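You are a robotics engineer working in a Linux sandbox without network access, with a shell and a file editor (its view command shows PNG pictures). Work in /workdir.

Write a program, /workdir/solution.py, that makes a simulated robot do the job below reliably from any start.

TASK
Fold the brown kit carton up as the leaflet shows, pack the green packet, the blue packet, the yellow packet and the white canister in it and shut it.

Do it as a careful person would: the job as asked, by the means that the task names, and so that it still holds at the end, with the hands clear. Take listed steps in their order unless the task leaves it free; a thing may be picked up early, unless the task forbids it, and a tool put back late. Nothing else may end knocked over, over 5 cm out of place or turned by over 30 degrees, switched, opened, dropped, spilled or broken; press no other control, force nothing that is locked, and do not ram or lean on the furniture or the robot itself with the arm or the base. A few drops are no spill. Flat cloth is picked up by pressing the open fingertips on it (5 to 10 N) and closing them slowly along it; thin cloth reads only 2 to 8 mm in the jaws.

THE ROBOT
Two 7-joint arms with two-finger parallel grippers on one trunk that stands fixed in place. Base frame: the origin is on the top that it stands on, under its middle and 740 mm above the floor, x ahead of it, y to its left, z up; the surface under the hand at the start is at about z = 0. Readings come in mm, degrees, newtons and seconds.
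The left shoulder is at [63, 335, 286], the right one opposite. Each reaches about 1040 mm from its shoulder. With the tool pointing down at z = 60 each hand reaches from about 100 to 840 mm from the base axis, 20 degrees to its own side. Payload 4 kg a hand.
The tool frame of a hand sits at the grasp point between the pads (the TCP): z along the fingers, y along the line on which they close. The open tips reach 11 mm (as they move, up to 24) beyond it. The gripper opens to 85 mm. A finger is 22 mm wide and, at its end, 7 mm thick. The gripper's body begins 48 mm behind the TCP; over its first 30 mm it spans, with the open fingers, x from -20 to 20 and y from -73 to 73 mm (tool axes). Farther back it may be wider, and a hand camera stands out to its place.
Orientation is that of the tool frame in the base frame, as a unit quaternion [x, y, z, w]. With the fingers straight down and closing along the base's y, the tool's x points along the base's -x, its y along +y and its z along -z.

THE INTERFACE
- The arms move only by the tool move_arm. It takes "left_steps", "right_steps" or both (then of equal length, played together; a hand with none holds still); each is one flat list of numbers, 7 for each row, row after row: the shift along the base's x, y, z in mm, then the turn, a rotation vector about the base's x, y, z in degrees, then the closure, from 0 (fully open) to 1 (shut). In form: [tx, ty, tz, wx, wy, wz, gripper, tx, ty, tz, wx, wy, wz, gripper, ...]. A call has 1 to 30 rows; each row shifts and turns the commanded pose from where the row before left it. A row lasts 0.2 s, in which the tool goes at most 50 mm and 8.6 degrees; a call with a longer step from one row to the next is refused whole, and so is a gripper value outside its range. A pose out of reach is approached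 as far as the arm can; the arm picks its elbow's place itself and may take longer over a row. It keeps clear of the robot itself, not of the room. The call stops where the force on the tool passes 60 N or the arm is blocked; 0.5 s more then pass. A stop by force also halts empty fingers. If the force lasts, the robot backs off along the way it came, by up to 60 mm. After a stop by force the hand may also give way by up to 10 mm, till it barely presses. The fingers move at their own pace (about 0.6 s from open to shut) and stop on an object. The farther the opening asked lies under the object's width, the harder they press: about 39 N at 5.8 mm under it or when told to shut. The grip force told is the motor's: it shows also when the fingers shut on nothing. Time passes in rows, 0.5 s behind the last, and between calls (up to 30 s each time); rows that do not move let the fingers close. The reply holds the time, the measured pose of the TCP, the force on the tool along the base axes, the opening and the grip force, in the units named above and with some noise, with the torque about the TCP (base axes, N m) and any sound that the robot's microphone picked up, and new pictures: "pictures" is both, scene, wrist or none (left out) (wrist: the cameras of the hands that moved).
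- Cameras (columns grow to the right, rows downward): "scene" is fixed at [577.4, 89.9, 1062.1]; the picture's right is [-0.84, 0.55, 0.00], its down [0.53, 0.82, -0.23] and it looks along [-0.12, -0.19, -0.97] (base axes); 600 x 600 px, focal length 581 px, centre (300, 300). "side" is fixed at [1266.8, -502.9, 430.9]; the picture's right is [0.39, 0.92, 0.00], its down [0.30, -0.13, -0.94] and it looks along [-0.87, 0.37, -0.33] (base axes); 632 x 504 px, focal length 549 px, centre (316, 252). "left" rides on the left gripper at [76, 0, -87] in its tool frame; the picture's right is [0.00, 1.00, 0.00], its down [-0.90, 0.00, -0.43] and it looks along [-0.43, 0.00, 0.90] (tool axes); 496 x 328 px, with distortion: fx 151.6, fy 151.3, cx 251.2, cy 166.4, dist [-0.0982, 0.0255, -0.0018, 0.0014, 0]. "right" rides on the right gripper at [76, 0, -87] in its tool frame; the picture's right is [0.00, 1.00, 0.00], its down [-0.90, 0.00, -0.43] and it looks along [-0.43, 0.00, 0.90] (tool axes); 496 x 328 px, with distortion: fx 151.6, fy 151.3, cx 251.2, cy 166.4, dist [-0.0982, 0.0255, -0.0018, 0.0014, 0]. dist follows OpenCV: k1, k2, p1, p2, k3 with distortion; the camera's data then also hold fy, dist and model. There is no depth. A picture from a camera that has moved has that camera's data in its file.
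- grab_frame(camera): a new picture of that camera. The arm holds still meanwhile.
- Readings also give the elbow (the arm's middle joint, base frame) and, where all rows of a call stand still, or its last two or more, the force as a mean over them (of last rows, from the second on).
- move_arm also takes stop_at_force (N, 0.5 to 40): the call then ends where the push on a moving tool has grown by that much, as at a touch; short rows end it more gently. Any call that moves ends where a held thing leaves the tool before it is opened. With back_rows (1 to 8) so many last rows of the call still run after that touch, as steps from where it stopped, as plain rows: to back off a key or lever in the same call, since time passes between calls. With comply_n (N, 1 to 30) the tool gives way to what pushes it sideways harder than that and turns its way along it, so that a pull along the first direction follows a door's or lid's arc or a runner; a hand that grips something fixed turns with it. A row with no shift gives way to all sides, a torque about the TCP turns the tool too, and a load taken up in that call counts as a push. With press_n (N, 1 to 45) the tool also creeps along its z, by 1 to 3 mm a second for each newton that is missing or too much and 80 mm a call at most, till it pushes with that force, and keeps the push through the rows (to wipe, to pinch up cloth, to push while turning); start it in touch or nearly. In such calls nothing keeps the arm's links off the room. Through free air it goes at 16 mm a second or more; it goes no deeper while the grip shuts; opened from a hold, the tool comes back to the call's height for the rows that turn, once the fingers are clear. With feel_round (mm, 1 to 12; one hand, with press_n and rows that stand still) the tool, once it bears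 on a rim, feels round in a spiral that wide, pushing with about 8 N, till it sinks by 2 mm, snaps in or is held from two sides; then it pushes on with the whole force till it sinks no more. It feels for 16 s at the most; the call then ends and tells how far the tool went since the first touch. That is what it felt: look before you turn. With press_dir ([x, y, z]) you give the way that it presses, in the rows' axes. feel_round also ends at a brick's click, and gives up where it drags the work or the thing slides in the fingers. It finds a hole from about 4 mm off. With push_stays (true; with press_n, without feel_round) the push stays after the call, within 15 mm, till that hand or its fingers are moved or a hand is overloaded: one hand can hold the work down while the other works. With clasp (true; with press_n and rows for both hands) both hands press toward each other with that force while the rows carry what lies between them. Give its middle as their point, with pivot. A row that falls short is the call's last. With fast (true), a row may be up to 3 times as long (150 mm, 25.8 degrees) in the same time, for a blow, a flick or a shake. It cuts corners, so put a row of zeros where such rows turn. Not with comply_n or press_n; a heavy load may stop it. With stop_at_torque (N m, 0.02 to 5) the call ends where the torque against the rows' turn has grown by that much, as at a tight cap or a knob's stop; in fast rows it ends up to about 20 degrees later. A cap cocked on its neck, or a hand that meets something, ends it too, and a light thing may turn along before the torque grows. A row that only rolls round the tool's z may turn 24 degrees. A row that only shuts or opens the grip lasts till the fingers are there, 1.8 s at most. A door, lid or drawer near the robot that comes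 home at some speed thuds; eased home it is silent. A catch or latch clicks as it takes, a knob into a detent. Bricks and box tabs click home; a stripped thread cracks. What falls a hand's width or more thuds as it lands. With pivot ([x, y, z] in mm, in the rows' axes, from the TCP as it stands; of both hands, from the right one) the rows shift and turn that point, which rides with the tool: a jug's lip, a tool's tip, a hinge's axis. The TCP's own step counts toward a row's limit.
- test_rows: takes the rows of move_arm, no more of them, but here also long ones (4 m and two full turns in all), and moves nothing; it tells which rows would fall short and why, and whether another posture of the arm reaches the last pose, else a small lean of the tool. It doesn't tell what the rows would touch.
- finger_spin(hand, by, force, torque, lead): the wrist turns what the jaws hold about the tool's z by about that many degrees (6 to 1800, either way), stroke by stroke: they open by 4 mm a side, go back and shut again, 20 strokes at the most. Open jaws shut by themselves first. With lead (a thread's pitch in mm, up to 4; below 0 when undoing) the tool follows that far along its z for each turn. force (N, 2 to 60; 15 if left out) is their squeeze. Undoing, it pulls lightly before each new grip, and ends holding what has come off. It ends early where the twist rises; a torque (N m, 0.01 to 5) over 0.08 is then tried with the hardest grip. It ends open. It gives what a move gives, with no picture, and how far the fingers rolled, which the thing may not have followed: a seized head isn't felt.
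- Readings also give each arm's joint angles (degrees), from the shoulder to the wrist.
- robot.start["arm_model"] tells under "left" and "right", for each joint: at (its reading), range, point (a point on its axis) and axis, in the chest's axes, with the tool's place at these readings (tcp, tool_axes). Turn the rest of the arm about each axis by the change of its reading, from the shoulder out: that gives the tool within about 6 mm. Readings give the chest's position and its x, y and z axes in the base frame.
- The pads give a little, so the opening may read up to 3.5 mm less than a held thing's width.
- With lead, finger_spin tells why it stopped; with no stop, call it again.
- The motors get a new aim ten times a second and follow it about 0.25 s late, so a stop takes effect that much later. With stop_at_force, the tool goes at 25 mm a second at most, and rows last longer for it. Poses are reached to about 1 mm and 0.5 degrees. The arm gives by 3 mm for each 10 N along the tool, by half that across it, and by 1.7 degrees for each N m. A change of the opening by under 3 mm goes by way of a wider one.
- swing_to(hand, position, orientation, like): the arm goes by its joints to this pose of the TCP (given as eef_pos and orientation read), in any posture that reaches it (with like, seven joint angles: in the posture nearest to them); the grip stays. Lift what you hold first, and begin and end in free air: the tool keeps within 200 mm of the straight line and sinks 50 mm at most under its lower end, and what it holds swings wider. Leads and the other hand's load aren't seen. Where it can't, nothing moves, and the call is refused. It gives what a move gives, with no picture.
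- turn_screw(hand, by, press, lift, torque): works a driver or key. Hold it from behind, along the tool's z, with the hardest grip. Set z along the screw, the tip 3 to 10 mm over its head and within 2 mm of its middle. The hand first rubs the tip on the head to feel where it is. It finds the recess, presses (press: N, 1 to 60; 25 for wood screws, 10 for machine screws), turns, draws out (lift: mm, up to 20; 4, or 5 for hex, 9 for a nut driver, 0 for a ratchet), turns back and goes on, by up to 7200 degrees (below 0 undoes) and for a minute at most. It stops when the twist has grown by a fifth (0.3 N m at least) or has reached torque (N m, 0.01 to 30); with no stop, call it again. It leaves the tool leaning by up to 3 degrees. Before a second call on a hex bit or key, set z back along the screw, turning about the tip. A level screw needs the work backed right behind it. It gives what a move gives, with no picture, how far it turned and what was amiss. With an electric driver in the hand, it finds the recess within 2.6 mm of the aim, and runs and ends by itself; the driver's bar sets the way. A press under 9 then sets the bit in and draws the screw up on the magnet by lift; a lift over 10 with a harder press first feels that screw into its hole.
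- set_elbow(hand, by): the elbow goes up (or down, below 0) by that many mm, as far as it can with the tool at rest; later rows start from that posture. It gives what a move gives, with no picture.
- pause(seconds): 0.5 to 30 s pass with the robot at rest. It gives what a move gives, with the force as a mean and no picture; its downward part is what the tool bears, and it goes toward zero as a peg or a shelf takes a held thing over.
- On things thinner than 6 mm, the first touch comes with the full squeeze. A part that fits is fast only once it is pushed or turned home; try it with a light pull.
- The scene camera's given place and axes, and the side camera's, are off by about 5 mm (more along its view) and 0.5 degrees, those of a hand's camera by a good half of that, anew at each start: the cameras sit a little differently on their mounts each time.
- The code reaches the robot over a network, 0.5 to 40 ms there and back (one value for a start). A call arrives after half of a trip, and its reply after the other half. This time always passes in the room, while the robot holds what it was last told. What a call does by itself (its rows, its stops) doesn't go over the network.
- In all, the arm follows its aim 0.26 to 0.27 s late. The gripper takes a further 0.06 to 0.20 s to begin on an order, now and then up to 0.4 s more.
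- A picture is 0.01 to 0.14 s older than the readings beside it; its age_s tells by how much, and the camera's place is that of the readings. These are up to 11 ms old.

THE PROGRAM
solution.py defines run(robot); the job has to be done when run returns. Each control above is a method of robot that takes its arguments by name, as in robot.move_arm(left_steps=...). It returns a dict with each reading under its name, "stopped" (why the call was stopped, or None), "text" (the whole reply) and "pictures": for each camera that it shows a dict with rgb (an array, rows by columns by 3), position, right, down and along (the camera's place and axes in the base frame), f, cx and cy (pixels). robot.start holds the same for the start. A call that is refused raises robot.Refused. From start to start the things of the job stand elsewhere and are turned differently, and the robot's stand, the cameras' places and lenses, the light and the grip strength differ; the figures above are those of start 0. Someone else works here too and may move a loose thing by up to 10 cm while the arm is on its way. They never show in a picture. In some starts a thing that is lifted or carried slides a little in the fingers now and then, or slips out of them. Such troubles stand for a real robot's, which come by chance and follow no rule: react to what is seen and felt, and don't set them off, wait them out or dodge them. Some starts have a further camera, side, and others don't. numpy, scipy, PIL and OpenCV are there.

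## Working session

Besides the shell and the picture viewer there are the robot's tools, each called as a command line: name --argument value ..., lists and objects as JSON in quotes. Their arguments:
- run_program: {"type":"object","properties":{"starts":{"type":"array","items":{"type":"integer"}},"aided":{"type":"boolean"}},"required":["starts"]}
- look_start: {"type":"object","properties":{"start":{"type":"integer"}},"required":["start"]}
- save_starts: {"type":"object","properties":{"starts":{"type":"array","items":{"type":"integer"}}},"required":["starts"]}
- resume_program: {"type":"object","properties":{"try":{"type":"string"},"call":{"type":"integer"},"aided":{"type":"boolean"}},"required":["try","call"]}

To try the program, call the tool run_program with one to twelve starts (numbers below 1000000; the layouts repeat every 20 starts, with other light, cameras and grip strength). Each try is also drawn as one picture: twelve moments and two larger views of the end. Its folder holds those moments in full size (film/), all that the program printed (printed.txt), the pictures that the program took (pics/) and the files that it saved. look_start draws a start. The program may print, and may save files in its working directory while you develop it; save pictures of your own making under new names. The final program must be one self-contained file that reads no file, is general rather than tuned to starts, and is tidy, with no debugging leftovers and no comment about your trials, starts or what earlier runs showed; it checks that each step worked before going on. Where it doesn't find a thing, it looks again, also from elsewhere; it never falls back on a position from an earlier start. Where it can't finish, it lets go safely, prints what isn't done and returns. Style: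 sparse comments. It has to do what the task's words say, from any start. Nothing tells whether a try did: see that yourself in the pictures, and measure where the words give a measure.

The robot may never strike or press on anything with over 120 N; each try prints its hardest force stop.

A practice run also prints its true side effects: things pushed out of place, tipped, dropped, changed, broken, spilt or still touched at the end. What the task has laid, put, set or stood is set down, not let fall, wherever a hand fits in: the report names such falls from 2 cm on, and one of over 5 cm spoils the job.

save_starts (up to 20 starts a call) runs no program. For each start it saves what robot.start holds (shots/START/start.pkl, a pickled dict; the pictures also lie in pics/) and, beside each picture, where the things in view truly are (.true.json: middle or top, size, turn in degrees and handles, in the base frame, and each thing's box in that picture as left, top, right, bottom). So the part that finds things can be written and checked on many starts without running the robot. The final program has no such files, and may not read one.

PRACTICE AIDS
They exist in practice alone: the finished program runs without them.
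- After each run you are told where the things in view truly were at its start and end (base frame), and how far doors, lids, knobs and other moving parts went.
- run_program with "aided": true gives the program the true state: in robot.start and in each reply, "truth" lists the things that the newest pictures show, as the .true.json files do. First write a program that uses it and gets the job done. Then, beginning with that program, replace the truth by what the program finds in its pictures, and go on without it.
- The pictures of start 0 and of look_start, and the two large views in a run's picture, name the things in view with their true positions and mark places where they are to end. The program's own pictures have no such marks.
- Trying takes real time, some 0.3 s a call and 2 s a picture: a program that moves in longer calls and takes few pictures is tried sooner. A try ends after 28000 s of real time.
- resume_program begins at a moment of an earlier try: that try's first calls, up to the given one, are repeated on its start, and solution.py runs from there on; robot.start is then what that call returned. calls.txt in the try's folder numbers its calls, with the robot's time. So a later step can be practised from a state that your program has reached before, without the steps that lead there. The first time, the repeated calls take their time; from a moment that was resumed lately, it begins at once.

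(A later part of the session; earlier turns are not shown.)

```bash
cd /workdir; for s in 205 202; do echo == $s; awk '/STEP 7/,/STEP 9/' runs/055_start$s/log.txt | grep -v things | sed 's/q3.*q6 [0-9]*//' | cut -c1-170 | head -40; done
```

```text
== 205
STEP 7 call 243 t=489 real=556 raising the front wall
  swing off 244 right [  9.  -1.  -3.  98.   3.  94. -58.] [-13.  -0.  18.  98.   2.  94. -58.]
  249 503s look a0.93 [474. -17.  36.] err [-0.7  0.6 -0.5] e++=83/88 s-=85/84 e+-=84/89
      do 250 r [-14.8   0.8   6.2] F [-9. -0. 34.] w0.0 
  256 512s look a0.97 [474. -17.  36.] err [-0.9  0.8 -0.4]
  engage right left Press F [-6. -5. 34.]
      do 257 l [197.4  -0.4  41.7] F [-1. -1. -0.] w0.0  oF [-9. -1. 34.]
      do 258 l [186.8   0.5   1. ] F [ 5. -2.  0.] w0.0  oF [-8. -1. 33.]
      do 259 l [186.8   0.6   1.2] F [10. -1. -1.] w0.0  oF [-8. -0. 34.]
      do 260 l [168.2   0.4  53.4] F [6. 1. 2.] w0.0  oF [-8. -1. 34.]
      do 261 l [195.7   0.1  52.5] F [-1. -0. -1.] w0.0  oF [-8. -2. 34.]
  264 521s look a0.93 [473. -18.  36.] err [-2.8 -0.1 -0.3] fr=2/3
      do 266 l [48.3 -0.2 62.5] F [ 4. -1.  7.] w0.0  oF [-7. -1. 34.]
      do 268 l [126.4   0.3 115.2] F [-0.  1.  0.] w0.0  oF [-7. -1. 32.]
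  277 552s look a0.99 [473. -18.  35.] err [-1.8  0.2 -0.5] fr=51/51 to=22/31 in=10/1
STEP 8 call 277 t=552 real=624 locking the front wall
  283 565s look a0.96 [474. -17.  36.] err [-0.6  0.4 -0.4]
      do 284 r [-14.9  -0.3   6.1] F [-10.  -1.  34.] w0.0 
  291 576s look a0.97 [474. -16.  36.] err [-1.5  0.5 -0.3] in=13/1 e++=79/88 e+-=81/89
  engage right left Press F [-7. -7. 33.]
      do 292 l [169.9  -0.   65.6] F [ 1. -0.  0.] w54.8  oF [-8. -1. 32.]
      do 293 l [64.1 -0.1 51.9] F [1. 2. 4.] w57.1  oF [-9. -1. 32.]
      do 294 l [57.8 -1.9 36. ] F [ 3.  5. 14.] w39.3  oF [-8. -1. 32.]
      do 299 l [62.3 -2.5 22.7] F [ 0.  0. 11.] w40.5 
      do 300 l [66.5 -3.5 21.9] F [-2. -0.  9.] w42.8 
      do 301 l [66.3 -2.8 25. ] F [-2. -0. 13.] w35.9 
      do 303 l [67.1 -4.9 14.3] F [-2.  0. 18.] w44.3 
      do 304 l [67.4 -0.  14.4] F [-1. -1.  2.] w44.2 
      do 305 l [62.2 -0.1 17.1] F [ 0. -0.  2.] w47.0 
      do 306 l [68.9  0.1 17.9] F [ 0. -1.  2.] w48.9 
      do 307 l [69.3 -0.2 18.1] F [ 0.  1. -0.] w43.2 
      do 309 l [68.1 -1.  10.7] F [-2.  4. 15.] w46.6 
      do 310 l [68.5  1.  13.3] F [-0.  0.  1.] w46.0 
      do 311 l [62.5  0.  17.6] F [ 1. -1.  2.] w48.5 
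      do 312 l [68.4  0.5 17.3] F [0. 1. 1.] w49.4 
      do 313 l [69.4  1.2 18. ] F [-0. -0.  0.] w46.1 
      do 315 l [68.4 -0.4 10.2] F [-3.  4. 14.] w46.5 
      do 316 l [67.9  1.4 13.6] F [-0. -1. -0.] w45.7 
      do 318 l [ 69.    0.2 112. ] F [-0.  0.  1.] w70.3 
PRINT Setback: the tabs did not click home
== 202
STEP 7 call 239 t=492 real=590 raising the front wall
  243 501s look a0.97 [388. -97.  58.] err [0.1 1.9 0.2]
      do 244 r [-14.5   6.5   5.9] F [-4.  3. 41.] w0.1 
  249 510s look a0.97 [390. -98.  58.] err [0.3 0.5 0.2]
  engage right left Press F [-4. -2. 41.]
      do 250 l [194.4  -0.2  44.1] F [0. 1. 0.] w0.0  oF [-4.  2. 41.]
      do 251 l [185.2  -0.5   0.3] F [6. 0. 0.] w0.0  oF [-3.  2. 41.]
      do 252 l [185.2  -0.5   0.2] F [10. -1.  1.] w0.0  oF [-3.  2. 41.]
      do 253 l [166.3  -0.2  50.8] F [ 7. -1.  2.] w0.0  oF [-3.  2. 41.]
      do 254 l [194.2  -0.   48.5] F [ 0. -0. -0.] w0.0  oF [-5.  2. 41.]
  257 520s look a0.96 [390. -99.  58.] err [-0.7 -0.   0.2] to=0/5 e+-=84/88
      do 259 l [47.4 -1.  62.2] F [6. 2. 7.] w0.0  oF [-3.  3. 41.]
      do 261 l [126.6  -0.2 115.5] F [ 0.  0. -0.] w0.0  oF [-3.  3. 41.]
  269 548s look a0.99 [389. -98.  58.] err [0.2 1.2 0.2] fr=51/51 to=32/30 e--=93/89
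STEP 8 call 269 t=548 real=652 locking the front wall
  272 556s look a0.96 [388. -97.  58.] err [0.4 2.3 0.2] fr=47/51 to=36/30 in=3/1
      do 273 r [-16.3   6.2   6. ] F [-3.  4. 39.] w0.1 
  279 566s look a0.98 [390. -98.  58.] err [1.1 0.5 0.4] fr=51/50 in=-1/1 e+-=79/88
  engage right left Press F [-5. -3. 39.]
      do 280 l [170.   0.  64.] F [-1. -1. -1.] w54.7  oF [-4.  3. 39.]
      do 281 l [63.5  0.8 51.2] F [1. 1. 4.] w57.5  oF [-4.  2. 39.]
      do 282 l [54.9  0.5 34.5] F [-1.  4. 13.] w39.9  oF [-4.  3. 37.]
      do 285 l [60.5 -0.6 20.8] F [-2. -1. 10.] w42.9 
      do 286 l [67.2  0.1 19.6] F [-3.  2.  8.] w44.7 
      do 287 l [67.9 -0.4 21.4] F [-1. -1.  6.] w39.8 
      do 289 l [67.7 -0.9  6.8] F [-1.  1.  9.] w48.1 
      do 290 l [68.4  0.3 14.3] F [ 1.  0. -1.] w48.1 
      do 291 l [62.8 -0.6 17.7] F [-1. -1.  0.] w49.5 
      do 292 l [68.5 -0.5 18.5] F [-1.  0.  1.] w50.1 
      do 293 l [69.4  0.6 19. ] F [ 1. -0. -0.] w47.7 
      do 295 l [68.3 -0.2  6.7] F [1. 5. 9.] w47.9 
      do 296 l [68.5 -0.6 14.4] F [ 1.  0. -1.] w48.0 
      do 297 l [62.2 -1.4 17. ] F [-1. -0.  1.] w49.1 
      do 298 l [68.5 -1.9 18.4] F [1. 1. 1.] w50.1 
      do 299 l [68.6 -1.9 18.7] F [ 1. -0. -1.] w47.8 
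      do 301 l [68.6 -2.   7. ] F [2. 2. 9.] w48.1 
      do 302 l [67.7 -1.8 13.8] F [ 1.  0. -1.] w48.1 
      do 304 l [ 68.5  -3.3 110.1] F [ 0.  0. -0.] w70.5 
PRINT Setback: the tabs did not click home
  311 641s look a0.99 [391. -96.  58.] err [0.1 1.9 0.3] to=51/58 in=41/35
```

```bash
cd /workdir; for s in 055_start209 055_start211 055_start212 055_start213 055_start215 055_start216 055_start219 053_start101 053_start102 053_start103 053_start106 053_start107 053_start110 053_start117; do echo == $s $(grep -h -B1 "STEP 8" runs/$s/log.txt | grep -o "fr=.*" | head -1); awk '/STEP 8/,/STEP 9/' runs/$s/log.txt | grep "  do " | sed 's/q3.*q6 [0-9]*//; s/oF[^]]*\]//; s/ *do [0-9]* //; s/  */ /g' | sed -n 3,7p | cut -c1-75 | tr '\n' '|'; echo; done
```

```text
== 055_start209
r [63.5 -0.3 51.9] F [ 1. -0. 3.] w56.5 |r [56.2 0.4 33.4] F [ 2. -3. 11.] w37.7 |r [59.4 1.4 22. ] F [-2. -2. 14.] w36.3 |r [67.6 3.6 28.8] F [-3. -4. 27.] w23.7 |r [66.8 3.6 26.8] F [-1. -0. 19.] w17.6 |
== 055_start211
l [64.7 -0. 51.1] F [ 1. -0. 2.] w54.9 |l [55.3 0.6 30.8] F [ 0. -0. 7.] w34.2 |l [63.2 -1.8 15.5] F [-0. -0. 3.] w28.0 |l [67.3 1.1 19.6] F [ 1. -0. 9.] w16.0 |l [68.6 -1. 15.7] F [-0. -0. 1.] w9.4 |
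== 055_start212
l [64.6 0.8 52.3] F [ 2. -2. 3.] w57.9 |l [56.3 0.4 32.4] F [-0. 2. 9.] w37.2 |l [62. -0.3 15.7] F [1. 1. 5.] w29.7 |l [65.9 -1.1 17.6] F [-1. -1. 7.] w30.2 |l [68. -0.6 17.2] F [1. 0. 6.] w15.1 |
== 055_start213
l [66.7 -1. 53.5] F [2. 0. 4.] w57.1 |l [57.7 -1.1 33.5] F [ 2. 0. 11.] w36.5 |l [61. -1.9 20.4] F [ 0. 1. 10.] w40.3 |l [67.2 -1.1 19.6] F [-2. -0. 7.] w43.5 |l [66.4 -1.9 23.4] F [-1. 1. 12.] w33.6 |
== 055_start215
l [64.4 0.1 52.4] F [ 1. -1. 3.] w57.4 |l [55.4 -0.1 33.3] F [-1. 3. 10.] w36.8 |l [59.2 -1.6 20.3] F [-2. 2. 10.] w41.2 |l [65.2 -2.9 19.3] F [-3. 1. 9.] w44.1 |l [66.4 -1.7 22.8] F [-2. 1. 11.] w35.7 |
== 055_start216
l [64.4 0.3 52.8] F [ 2. -1. 4.] w57.6 |l [56.5 -0.1 33.1] F [-2. 3. 10.] w36.4 |l [60.5 -1.8 21.3] F [-2. 1. 12.] w38.2 |l [65.8 -2.4 21.1] F [-4. 1. 10.] w40.7 |l [69.5 -3. 22.9] F [ 2. -1. 12.] w19.5 |
== 055_start219
l [63.6 0.2 52.1] F [1. 1. 2.] w58.3 |l [56. -0.2 32.8] F [-1. 0. 7.] w36.1 |l [61.4 0.1 15.2] F [-1. -1. 3.] w30.4 |l [68. 0. 18.2] F [-0. 1. 7.] w31.1 |l [68.6 -0.4 17.3] F [-0. 1. 3.] w20.7 |
== 053_start101
l [65.7 -0.4 52.2] F [1. 0. 3.] w57.5 fr=91.3 to=57.6 in=7.6 [2. 0. 1.]|l [57.7 -0.7 34.2] F [ 1. 2. 11.] w37.6 fr=90.6 to=98.4 in=24.7 [2. 0. 1.]|l [62.1 -0.6 16.3] F [-0. -0. 4.] w29.8 fr=90.5 to=98.1 in=58.1 [-1. -1. 2.|l [66.1 -1.3 19.5] F [-2. 1. 9.] w30.2 fr=90.6 to=95.3 in=62.0 [ 2. -1. 3.]|l [68.5 -0.9 17.7] F [1. 1. 1.] w16.3 fr=88.8 to=78.6 in=89.4 [ 4. -1. 2.]|
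== 053_start102
l [64.3 -0. 51.7] F [1. 0. 3.] w56.7 fr=91.4 to=58.7 in=7.8 [1. 0. 1.]|l [56.6 -1.1 33.5] F [ 3. 3. 12.] w37.2 fr=90.6 to=98.8 in=26.2 [1. 0. 1.]|l [59.3 -2. 19.5] F [-1. 1. 9.] w41.4 fr=90.5 to=98.6 in=57.4 [ 0. -1. 2.]|l [65.4 -1.4 19.2] F [-1. 1. 6.] w44.2 fr=90.5 to=98.2 in=58.0 [5. 0. 2.]|l [65.5 -2.1 25. ] F [-1. 1. 13.] w32.5 fr=90.2 to=98.6 in=57.8 [ 6. -1. 2.|
== 053_start103
r [66.9 0. 52.2] F [ 2. -0. 3.] w56.4 fr=91.1 to=57.0 in=7.3 [ 1. -0. 1.]|r [57.9 0.1 33.5] F [ 0. -1. 9.] w36.5 fr=90.6 to=98.7 in=27.9 [ 1. -0. 1.]|r [64.1 0.7 18.6] F [ 1. -1. 9.] w28.1 fr=90.5 to=98.1 in=58.1 [0. 0. 2.]|r [70.6 1.2 20.5] F [ 3. 0. 12.] w15.1 fr=90.5 to=69.3 in=110.8 [-1. 1. 2.]|r [68.2 0.9 19.3] F [-1. -0. 4.] w9.2 fr=90.1 to=68.5 in=111.6 [-1. 0. 2.]|
== 053_start106
l [64.9 -0.6 51.9] F [2. 2. 3.] w58.7 fr=91.2 to=55.9 in=7.4 [ 1. -1. 1.]|l [57.3 -1.1 33.6] F [ 1. 2. 11.] w37.4 fr=90.6 to=98.8 in=25.9 [ 1. -1. 1.|l [61.2 -1.3 20.8] F [-1. 3. 10.] w42.0 fr=90.5 to=98.6 in=57.5 [ 2. -1. 2.|l [67.2 -2. 19.9] F [-3. -1. 9.] w44.4 fr=90.5 to=98.5 in=57.6 [ 6. -2. 2.]|l [67.5 -2. 22.1] F [-1. 1. 10.] w38.0 fr=90.2 to=98.4 in=58.1 [10. -2. 2.]|
== 053_start107
l [65.8 0.3 52.5] F [2. 1. 3.] w56.9 fr=91.2 to=56.0 in=7.2 [ 0. -2. 1.]|l [57.5 0.1 33.3] F [-1. 1. 8.] w35.9 fr=90.6 to=98.7 in=30.1 [ 0. -2. 1.]|l [60.7 -1.2 15.6] F [-2. -0. 5.] w29.7 fr=90.5 to=98.3 in=57.9 [-2. -2. 2.|l [70.9 -1.4 18.9] F [4. 0. 9.] w17.3 fr=90.5 to=69.8 in=110.3 [-1. -2. 2.]|l [68.2 -0.7 17.1] F [ 0. -1. 2.] w9.3 fr=90.0 to=70.5 in=109.7 [-1. -1. 2.|
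== 053_start110
l [63.8 0.4 50.9] F [2. 2. 2.] w55.7 fr=91.1 to=67.3 in=6.6 [-1. 1. 1.]|l [54.5 0.8 30.6] F [0. 0. 7.] w35.1 fr=90.6 to=98.5 in=21.9 [-1. 0. 1.]|l [61. -0.8 15.9] F [-1. -2. 2.] w29.7 fr=90.5 to=98.2 in=57.9 [-2. 1. 2.]|l [64.9 0.1 19.8] F [-0. -1. 9.] w27.0 fr=90.6 to=85.5 in=75.9 [-0. 1. 3.]|l [68.4 -0.5 16.2] F [-0. -0. 3.] w9.3 fr=89.9 to=71.0 in=109.1 [-0. 0. 2.]|
== 053_start117
r [65.2 -0.8 51.8] F [2. 0. 3.] w56.0 fr=91.3 to=57.2 in=7.3 [-1. -1. 1.]|r [56.3 -0.6 31.9] F [-3. -2. 10.] w36.1 fr=90.6 to=98.7 in=35.5 [-1. -1. 1|r [62.3 0.1 14. ] F [-1. 0. 3.] w30.2 fr=90.5 to=94.8 in=62.6 [-1. -0. 2.]|r [68.6 1.3 17.1] F [ 0. 1. 12.] w16.7 fr=90.5 to=74.0 in=106.3 [-3. 1. 3.]|r [68.9 -0.4 14.3] F [-1. -0. 0.] w9.2 fr=90.0 to=73.9 in=106.4 [ 0. -0. 2.|
```

```bash
cd /workdir; s=214; grep -E "station|probe|carry" runs/055_start$s/log.txt | cut -c1-150; awk '/STEP 7/,/STEP 9/' runs/055_start$s/log.txt | grep -v things | sed 's/q3.*q6 [0-9]*//' | cut -c1-170 | head -60
```

```text
  station [445.  -60.   46.1] {'s+': 21, 'fr': 26, 'in': 22, 's-': 26, 'e++': 28, 'e-+': 28, 'e+-': 26, 'e--': 26}
  probe [ 605. -280.] True
  carry green packet [ 517.7 -229.1   40. ] [ 575. -250.   40.]
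  probe [ 680. -230.] True
  probe [ 680. -170.] True
  carry blue packet [641.9 -99.3 -76.1] [ 650.  -200.   -76.1]
STEP 7 call 282 t=600 real=676 raising the front wall
  287 612s look a0.97 [441. -56.  42.] err [ 0.5 -0.   0.3]
      do 288 r [-16.1  -5.5   6. ] F [-10.  -0.  39.] w0.0 
  294 621s look a0.89 [441. -55.  42.] err [0.  1.3 0.3] e++=88/88
  engage right left Press F [-8. -6. 39.]
      do 295 l [196.    0.3  40.4] F [-1.  0.  1.] w0.0  oF [-9. -0. 38.]
      do 296 l [188.2   0.4  -1. ] F [ 8. -2. -3.] w0.0  oF [-9.  1. 38.]
      do 297 l [188.3   0.5  -1. ] F [11. -2. -3.] w0.0  oF [-8.  1. 39.]
      do 298 l [163.2  -0.   50.4] F [-0. -0. -1.] w0.0  oF [-9. -0. 38.]
      do 299 l [194.1  -0.6  50.8] F [-0. -0.  1.] w0.0  oF [-10.  -0.  39.]
      do 300 l [188.1   0.1  -0.5] F [ 8. -1. -2.] w0.0  oF [-9.  1. 38.]
      do 301 l [188.    0.1  -0.5] F [10. -1. -1.] w0.0  oF [-9.  0. 39.]
      do 302 l [163.8   0.2  49.4] F [0. 0. 0.] w0.0  oF [-9.  1. 39.]
      do 303 l [194.2   0.   49.4] F [ 0. -0.  0.] w0.0  oF [-9.  1. 38.]
      do 304 l [188.2  -0.4  -0.8] F [ 8. -1. -2.] w0.0  oF [-8.  0. 39.]
      do 305 l [188.2  -0.3  -0.7] F [11. -2. -2.] w0.0  oF [-8.  0. 38.]
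      do 306 l [163.6   0.1  50.1] F [ 0. -1.  1.] w0.0  oF [-10.  -0.  38.]
      do 307 l [194.4   0.2  49.3] F [0. 0. 1.] w0.0  oF [-8.  2. 39.]
PRINT Setback: the fingers slide off the card's edge
  316 663s look a0.95 [440. -56.  42.] err [-0.5  0.4  0.3] e+-=92/88
      do 317 r [-16.1   6.3   6.2] F [-9. -0. 38.] w0.0 
  323 672s look a0.98 [441. -56.  42.] err [-0.4  0.6  0.2]
  engage right left Press F [-6. -4. 37.]
      do 324 l [195.6  -0.1  40.7] F [-0.  0.  0.] w0.0  oF [-8.  0. 38.]
      do 325 l [188.7   0.1  -0.5] F [ 9. -1. -1.] w0.0  oF [-8. -0. 36.]
      do 326 l [164.9  -0.5  49.7] F [-0.  0. -1.] w0.0  oF [-9.  0. 38.]
      do 327 l [193.3  -0.5  50.1] F [0. 1. 1.] w0.0  oF [-8.  1. 38.]
      do 328 l [188.8  -0.2  -1.2] F [ 8. -1. -1.] w0.0  oF [-7.  1. 37.]
      do 329 l [188.8  -0.2  -1.2] F [11.  0. -2.] w0.0  oF [-8.  2. 37.]
      do 330 l [163.7  -0.1  50.2] F [-1. -0. -1.] w0.0  oF [-8.  1. 38.]
      do 331 l [193.7  -0.4  50.6] F [0. 0. 0.] w0.0  oF [-8.  0. 38.]
      do 332 l [188.8  -0.1  -1.2] F [ 8. -1. -2.] w0.0  oF [-8.  1. 37.]
      do 333 l [188.8  -0.1  -1.1] F [10. -1. -2.] w0.0  oF [-9.  0. 38.]
      do 334 l [162.6  -1.1  49.9] F [-0.  0.  0.] w0.0  oF [-6.  1. 37.]
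      do 335 l [194.2  -0.1  49.6] F [ 0. -0.  0.] w0.0  oF [-6.  1. 37.]
PRINT Setback: the fingers slide off the card's edge
  ! 342 swing_to ['stopped (right hand): the force on the tool passed its limit at 74 N (the readings are from after the stop); the commanded pose is now the measured one
PRINT Setback: the arm was stopped: stopped (right hand): the force on the tool passed its limit at 74 N (the readings are from after the stop); the commanded pose is now
  ! 345 swing_to ['heard: thud']
  347 722s look a0.80 [374.  96.  53.] err [ 0.4  1.  -0.5]
PRINT Setback: the carton has moved
PRINT FAILED 7 raising the front wall [] GiveUp('the carton has moved')
```

View /workdir/runs/055_start214/film.png

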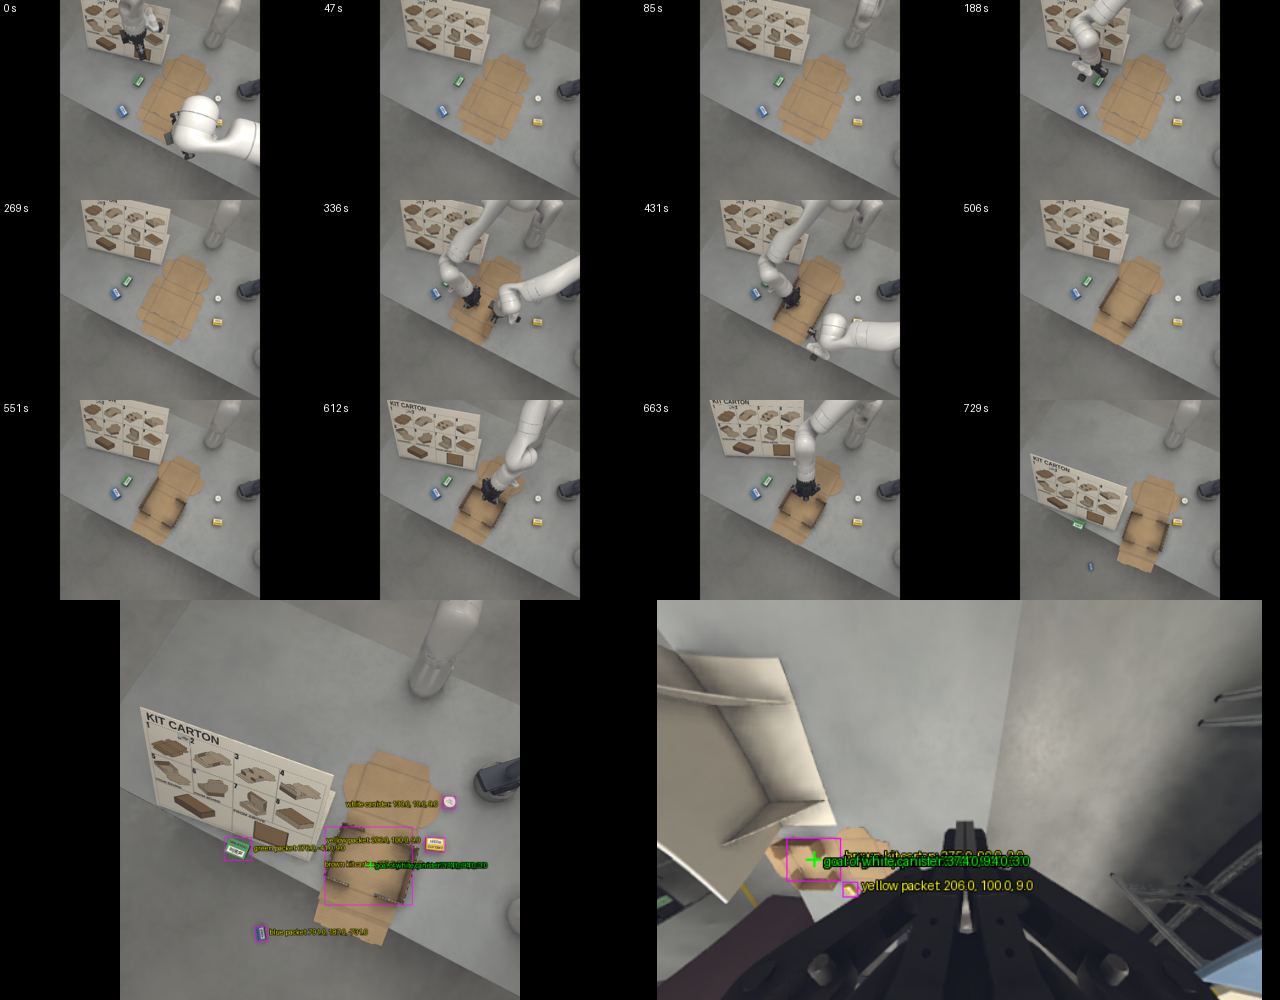

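```bash
cd /workdir; wc -l src/*; cat src/p1_geo.py src/p2_arm.py
```

```text
  185 src/p1_geo.py
  191 src/p2_arm.py
  368 src/p3_see.py
  274 src/p4_paths.py
  177 src/p5_move.py
  723 src/p6_job.py
 1918 total
"""Fold the kit carton up, pack the three packets and the canister in it and shut it.

Lengths are in mm and angles in degrees. The carton's frame lies in the middle of its base,
with x toward the front wall and z up.
"""
import itertools
import re
from collections import namedtuple

import cv2
import numpy as np
from scipy.optimize import least_squares
from scipy.spatial.transform import Rotation

X, Y, Z = np.eye(3)
HANDS = ("left", "right")
SIGNS = (1, -1)


class Setback(Exception):
    """A step did not work, and may be tried again."""


class GiveUp(Exception):
    """The job cannot be finished."""


# ---------------------------------------------------------------- geometry

def vec(*values):
    return np.array(values, float)


def sin(deg):
    return np.sin(np.radians(deg))


def cos(deg):
    return np.cos(np.radians(deg))


def atan(y, x):
    return np.degrees(np.arctan2(y, x))


def wrap(deg):
    return (deg + 180) % 360 - 180


def norm(v):
    return np.linalg.norm(v, axis=-1)


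def turn(axis, deg):
    """Rotation about a unit axis; deg may be an array."""
    k = np.cross(np.eye(3), axis)
    deg = np.asarray(deg, float)[..., None, None]
    return np.eye(3) + sin(deg) * k + (1 - cos(deg)) * (k @ k)


def pose(rotation, point):
    T = np.eye(4)
    T[:3, :3], T[:3, 3] = rotation, point
    return T


def shift(offset):
    return pose(np.eye(3), offset)


def about(point, axis, deg):
    rotation = turn(axis, deg)
    return pose(rotation, point - rotation @ point)


def on_table(x, y, yaw):
    return pose(turn(Z, yaw), (x, y, 0))


def apply(T, points):
    return np.asarray(points, float) @ T[:3, :3].T + T[:3, 3]


def at_height(points, z):
    return np.column_stack([np.asarray(points, float)[:, :2], np.full(len(points), z)])


def rectangle(x0, x1, y0, y1):
    return vec((x0, y0), (x1, y0), (x1, y1), (x0, y1))


def hull(points):
    return cv2.convexHull(np.asarray(points, np.float32)[:, :2].copy())[:, 0].astype(float)


def outside(polygon, points):
    """Distance of points from a convex, anticlockwise polygon; negative inside."""
    along = np.roll(polygon, -1, 0) - polygon
    d = np.asarray(points, float)[..., None, :2] - polygon
    t = np.clip((d * along).sum(-1) / (along * along).sum(-1), 0, 1)
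    within = (along[:, 0] * d[..., 1] - along[:, 1] * d[..., 0] >= 0).all(-1)
    return np.where(within, -1, 1) * norm(d - t[..., None] * along).min(-1)


# ---------------------------------------------------------------- the carton and the things

CARD, CREASE_Z, WALL = 3.1, 1.6, 49.2
Panel = namedtuple("Panel", "parent crease out outline")


def cut_blank():
    def across(*half):
        return list(half) + [(x, -y) for x, y in half[::-1]]

    panels = {
        "base": (None, (0, 0), X, across((71.5, 91.5), (-71.5, 91.5))),
        "front": ("base", (71.5, 0), X, across((120.7, 93), (71.5, 93))),
        "top": ("front", (120.7, 0), X, across((127.5, 90), (120.7, 90))),
        "inner": ("top", (127.5, 0), X, across((175, 38), (178, 39), (178, 67), (175, 68), (175, 87), (127.5, 90))),
        "back": ("base", (-71.5, 0), -X, across((-71.5, 93), (-120.6, 93))),
        "lid": ("back", (-120.6, 0), -X, across((-120.6, 87), (-254, 87))),
        "flap": ("lid", (-254, 0), -X, across((-254, 82), (-294.5, 70))),
    }
    wing = (-126.5, 87), (-130, 97), (-138, 106), (-150, 115.5), (-171.5, 127), (-231, 127.5), (-245.5, 87)
    for s in SIGNS:
        panels["side", s] = ("base", (0, s * 91.5), s * Y, rectangle(-68.3, 68.3, s * 91.5, s * 140.7))
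        panels["wing", s] = ("lid", (-203, s * 87), s * Y, [(x, s * y) for x, y in wing])
        for end, tip in ((1, 126), (-1, 123.7)):
            ear = (68.3, 95.5), (tip, 95.5), (tip, 128.5), (tip - 18, 138), (68.3, 138)
            panels["ear", end, s] = (("side", s), (end * 68.3, s * 117), end * X, [(end * x, s * y) for x, y in ear])
    return {name: Panel(parent, vec(*crease, CREASE_Z), out, vec(*outline))
            for name, (parent, crease, out, outline) in panels.items()}


PANELS = cut_blank()


class Carton:
    """Where the carton lies and how far each crease is bent."""

    def __init__(self, place, bends=()):
        self.place = vec(*place)
        self.bends = {**dict.fromkeys(PANELS, 0.0), **dict(bends)}
        self.frame = on_table(*place)

    def moved(self, place):
        return Carton(place, self.bends)

    def bent(self, bends):
        return Carton(self.place, {**self.bends, **bends})

    def panel_frames(self):
        frames = {None: self.frame}
        for name, p in PANELS.items():
            frames[name] = frames[p.parent] @ about(p.crease, (p.out[1], -p.out[0], 0), self.bends[name])
        return frames

    def slabs(self):
        """For each panel, the corners of its lower and its upper face."""
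        frames = self.panel_frames()
        return {name: np.stack([apply(frames[name], at_height(p.outline, z)) for z in (0.1, CARD)])
                for name, p in PANELS.items()}

    def corners(self):
        return np.vstack([slab[1] for slab in self.slabs().values()])


THING_HEIGHT = 18
Thing = namedtuple("Thing", "length width slot")
THINGS = {
    "green packet": Thing(54, 38, (-30, 29)),
    "blue packet": Thing(54, 38, (-30, -29)),
    "yellow packet": Thing(45, 30, (27, 29)),
    "white canister": Thing(30, 30, (27, -29)),
}

# The leaflet is a slanted board on a stand; it faces its frame's -y.
BOARD = vec((-210, -96, 0), (210, -96, 0), (210, 45, 265), (-210, 45, 265))
STAND = rectangle(-210, 210, -96, 96)


def leaflet_distance(leaflet, points):
    x, y, z = np.moveaxis(apply(np.linalg.inv(leaflet), points), -1, 0)
    faces = np.stack([np.abs(x) - 210, -0.883 * (y + 96) + 0.470 * z, y - 96, z - 265], -1)
    return np.where(faces.max(-1) > 0, norm(np.maximum(faces, 0)), faces.max(-1))


# ---------------------------------------------------------------- the arms

UPPER_ARM, FOREARM, HAND = 421.0, 314.4, 311.0
TIP = 24.0
SWIVELS = vec(0, 25, -25, 50, -50)
HAND_BALLS = vec(
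    (0, 0, 10, 14), (0, 25, -30, 18), (0, -25, -30, 18), (0, 45, -60, 25), (0, -45, -60, 25), (0, 0, -90, 42),
    (0, 0, -140, 46), (0, 0, -195, 48), (0, 0, -250, 52), (78, 0, -90, 24), (58, 28, -152, 22), (58, -28, -152, 22),
    (-48, 0, -115, 26))
FOREARM_AT, UPPER_ARM_AT = np.linspace(0, 1, 7)[:, None], np.linspace(0.14, 0.82, 6)[:, None]
RADII = np.r_[HAND_BALLS[:, 3], [62] * len(FOREARM_AT), [64] * len(UPPER_ARM_AT)]
JOINT_LOW, JOINT_HIGH = vec(-175, -126, -175, 8, -175, -117, -175), vec(175, 126, 175, 145, 175, 117, 175)
MAST = vec((0, 0, 20, 50), (55, 0, 90, 38), (-60, 0, 90, 38), (-150, 0, 850, 75),
           *[(14 - 0.21 * z, 0, z, 45) for z in range(110, 800, 75)])


def upright(camera_side):
    """Tool axes with the fingers straight down."""
    return np.column_stack([camera_side, np.cross(-Z, camera_side), -Z])


class Arm:
    """A shoulder-elbow-wrist arm. Its angles q are the joint readings with like signs on both sides."""

    def __init__(self, start, hand):
        self.side = 1 if hand == "left" else -1
        self.signs = vec(-self.side, 1, self.side, 1, self.side, 1, self.side)
        joints = vec(*start["arm_model"][hand]["point"]) + start["chest position"]
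        self.shoulder = vec(*joints[0, :2], joints[1, 2])
        self.column = vec(*[(*self.shoulder[:2], z, 55) for z in np.linspace(30, self.shoulder[2], 5)])

    def solve(self, T, swivel):
        """Angles for poses T with the third joint at swivel; NaN where they are out of reach."""
        R = T[..., :3, :3]
        d = T[..., :3, 3] - HAND * R[..., 2] - self.shoulder
        with np.errstate(invalid="ignore"):
            q4 = np.degrees(np.arccos((norm(d) ** 2 - UPPER_ARM ** 2 - FOREARM ** 2) / (2 * UPPER_ARM * FOREARM)))
            aside = FOREARM * sin(q4) * sin(swivel)
            ahead = np.sqrt(norm(d[..., :2]) ** 2 - aside ** 2)
        q1 = wrap(atan(d[..., 1], d[..., 0]) - atan(aside, ahead))
        q2 = atan(ahead, d[..., 2]) - atan(FOREARM * sin(q4) * cos(swivel), UPPER_ARM + FOREARM * cos(q4))
        W = np.swapaxes(turn(Z, q1) @ turn(Y, q2) @ turn(Z, swivel) @ turn(Y, q4), -1, -2) @ R
        wrist = (atan(W[..., 1, 2], W[..., 0, 2]), atan(norm(W[..., :2, 2]), W[..., 2, 2]),
                 atan(-W[..., 2, 1], W[..., 2, 0]))
        return np.stack(np.broadcast_arrays(q1, q2, swivel, q4, *wrist), -1)

    def links(self, q):
        """Elbow, wrist, tool point and tool axes."""
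        q = np.moveaxis(q, -1, 0)
        upper = turn(Z, q[0]) @ turn(Y, q[1])
        fore = upper @ turn(Z, q[2]) @ turn(Y, q[3])
        axes = fore @ turn(Z, q[4]) @ turn(Y, q[5]) @ turn(Z, q[6] + 180)
        elbow = self.shoulder + UPPER_ARM * upper[..., 2]
        wrist = elbow + FOREARM * fore[..., 2]
        return elbow, wrist, wrist + HAND * axes[..., 2], axes

    def balls(self, q):
        return self.balls_on(*self.links(q))

    def balls_on(self, elbow, wrist, point, axes):
        """Centres of the balls that stand for hand, forearm and upper arm."""
        elbow, wrist, point = elbow[..., None, :], wrist[..., None, :], point[..., None, :]
        return np.concatenate([point + HAND_BALLS[:, :3] @ np.swapaxes(axes, -1, -2),
                               wrist + FOREARM_AT * (elbow - wrist),
                               elbow + UPPER_ARM_AT * (self.shoulder - elbow)], -2)

    def tool_pose(self, q):
        _, _, point, axes = self.links(q)
        return pose(axes, point)

    def poised(self, bearing, radius, z, roll=0):
        """Angles with the tool pointing down, at a bearing from the shoulder."""
        out = turn(Z, bearing) @ X
        q = self.solve(pose(upright(out), self.shoulder * (1, 1, 0) + radius * out + z * Z), 0)
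        return np.r_[q[:6], roll]


def joint_margin(q):
    return (np.minimum(q - JOINT_LOW, JOINT_HIGH - q) * (1, 1, 1, 1.5, 1, 1, 1)).min(-1)


def ball_gaps(a, radii_a, b, radii_b):
    """The gap from each ball of a to the nearest ball of b."""
    squares = (a * a).sum(-1)[..., :, None] + (b * b).sum(-1)[..., None, :] - 2 * a @ np.swapaxes(b, -1, -2)
    return (np.sqrt(np.maximum(squares, 0)) - radii_b).min(-1) - radii_a


Way = namedtuple("Way", "score hand index q")


class Planner:
    """Rates paths by their room: degrees from the joint limits or mm from obstacles, whichever is less."""

    ENOUGH = 28

    def __init__(self, start):
        self.arms = {hand: Arm(start, hand) for hand in HANDS}
        self.fixed = np.vstack([MAST] + [arm.column for arm in self.arms.values()])
        self.feet = vec((0, 0), *[arm.shoulder[:2] for arm in self.arms.values()])
        self.leaflet, self.floor = None, 0
        self.chance = np.random.default_rng(0)

    def room(self, balls, obstacles=None):
        """How far each ball of an arm stays from everything else."""
        room = ball_gaps(balls, RADII, self.fixed[:, :3], self.fixed[:, 3])
        room[..., -3:] = np.inf
        if obstacles is not None:
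            room = np.minimum(room, ball_gaps(balls, RADII, obstacles[:, :3], obstacles[:, 3]))
        if self.leaflet is not None:
            room = np.minimum(room, leaflet_distance(self.leaflet, balls) - RADII - 10)
        return room

    def rate(self, hand, paths, obstacles=None):
        """Score, angles and balls of each path (an array of poses) in its best posture."""
        arm = self.arms[hand]
        q = arm.solve(paths[:, None], SWIVELS[:, None])
        balls = arm.balls(q)
        room = np.min([joint_margin(q), 1.3 * q[..., 5], self.room(balls, obstacles).min(-1)], 0)
        room = np.nan_to_num(room, nan=-99).min(-1)
        room[(np.abs(np.diff(q, axis=2)) > 150).any((2, 3))] = -99
        score = np.minimum(room, self.ENOUGH) - 0.05 * np.abs(SWIVELS) + 0.02 * arm.side * -SWIVELS
        best = np.arange(len(paths)), score.argmax(1)
        return score[best], q[best], balls[best]

    def one_hand(self, paths, obstacles, cost=0):
        ways = []
        for hand in HANDS:
            score, q, _ = self.rate(hand, paths, obstacles[hand])
            score = score - cost - 0.02 * np.nan_to_num(np.abs(q[:, :, [0, 6]]).max(1).sum(-1))
            ways.append(Way(score.max(), hand, score.argmax(), q[score.argmax()]))
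        return max(ways, key=lambda way: way.score)

    def two_hands(self, holds, works, together, costs):
        """The best pair of a holding and a working path; together lists the keys that are held at one time."""
        pairs = []
        for holder, worker in (HANDS, HANDS[::-1]):
            (hold_score, hold_q, a), (work_score, work_q, b) = self.rate(holder, holds), self.rate(worker, works)
            score = np.minimum.outer(hold_score, work_score)
            i, j = np.nonzero(score >= 0)
            if len(i):
                gap = ball_gaps(a[:, together[0]][i], RADII, b[:, together[1]][j], RADII).min((1, 2))
                score[i, j] = np.minimum(score[i, j], 1.5 * gap + 12)
            i, j = np.unravel_index((score - costs[holder]).argmax(), score.shape)
            pairs.append((Way(score[i, j] - costs[holder][i, j], holder, i, hold_q[i]),
                          Way(score[i, j], worker, j, work_q[j])))
        return max(pairs, key=lambda pair: pair[0].score)

    def route(self, hand, start, goal, obstacles):
        """Postures through which the arm swings clear of everything from start to goal."""
        arm = self.arms[hand]

        def room(q):
            balls = arm.balls(q)
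            return np.minimum(self.room(balls, obstacles), balls[..., 2] - RADII - self.floor)

        def legs(a, b):
            """The cost of straight swings, and how deep they cut into things. Near its ends a route may be tight."""
            q = np.linspace(*np.broadcast_arrays(a, b), 32)
            had = room(q)
            wanted = np.min([room(end) + 0.5 * np.abs(q - end).max(-1)[..., None] for end in (start, goal)], 0)
            lack = np.maximum(0, np.minimum(wanted, 40) - had - 2).max((0, -1))
            return lack + 0.005 * np.abs(q[-1] - q[0]).max(-1) + 0.5, (np.minimum(wanted, 10) - had).max((0, -1))

        routes = [(*legs(start, goal), [])]
        if routes[0][0] > 2:
            stops = self.stops_between(arm, start, goal)
            stops = stops[room(stops).min(-1) > 25]
            (out, out_cut), (home, home_cut) = legs(start, stops), legs(stops, goal)
            routes += zip(out + home, np.maximum(out_cut, home_cut), stops[:, None])
            if min(route[0] for route in routes) > 4 and len(stops):
                i, j = vec(*itertools.product(out.argsort()[:10], home.argsort()[:10])).astype(int).T
                cost, cut = legs(stops[i], stops[j])
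                routes += zip(out[i] + cost + home[j], np.max([out_cut[i], cut, home_cut[j]], 0), zip(stops[i], stops[j]))
        _, cut, stops = min(routes, key=lambda route: route[0])
        if cut > 18:
            raise Setback("the arm has no free way")
        return [start, *stops, goal]

    def stops_between(self, arm, start, goal):
        """Postures to try on the way: over both ends, drawn in toward the shoulder, and some at random."""
        stops = []
        for q in (start, goal):
            for offset in itertools.product((0, -90, 90), (0, -90, 90), (110, 230)):
                stop = arm.solve(shift(offset) @ arm.tool_pose(q), q[2])
                stops.append(stop if q[5] > 0 else np.r_[stop[:4], wrap(stop[4] + 180), -stop[5], wrap(stop[6] + 180)])
            stops += [arm.poised(q[0] + aside, 330, z, q[6]) for aside in (0, 30, -30) for z in (300, 450)]
        scatter = self.chance.normal(0, 1, (80, 7)) * (25, 25, 25, 25, 25, 30, 25)
        stops = np.vstack([stops, np.linspace(start, goal, len(scatter)) + scatter])
        return stops[np.nan_to_num(joint_margin(stops)) > 5]
```

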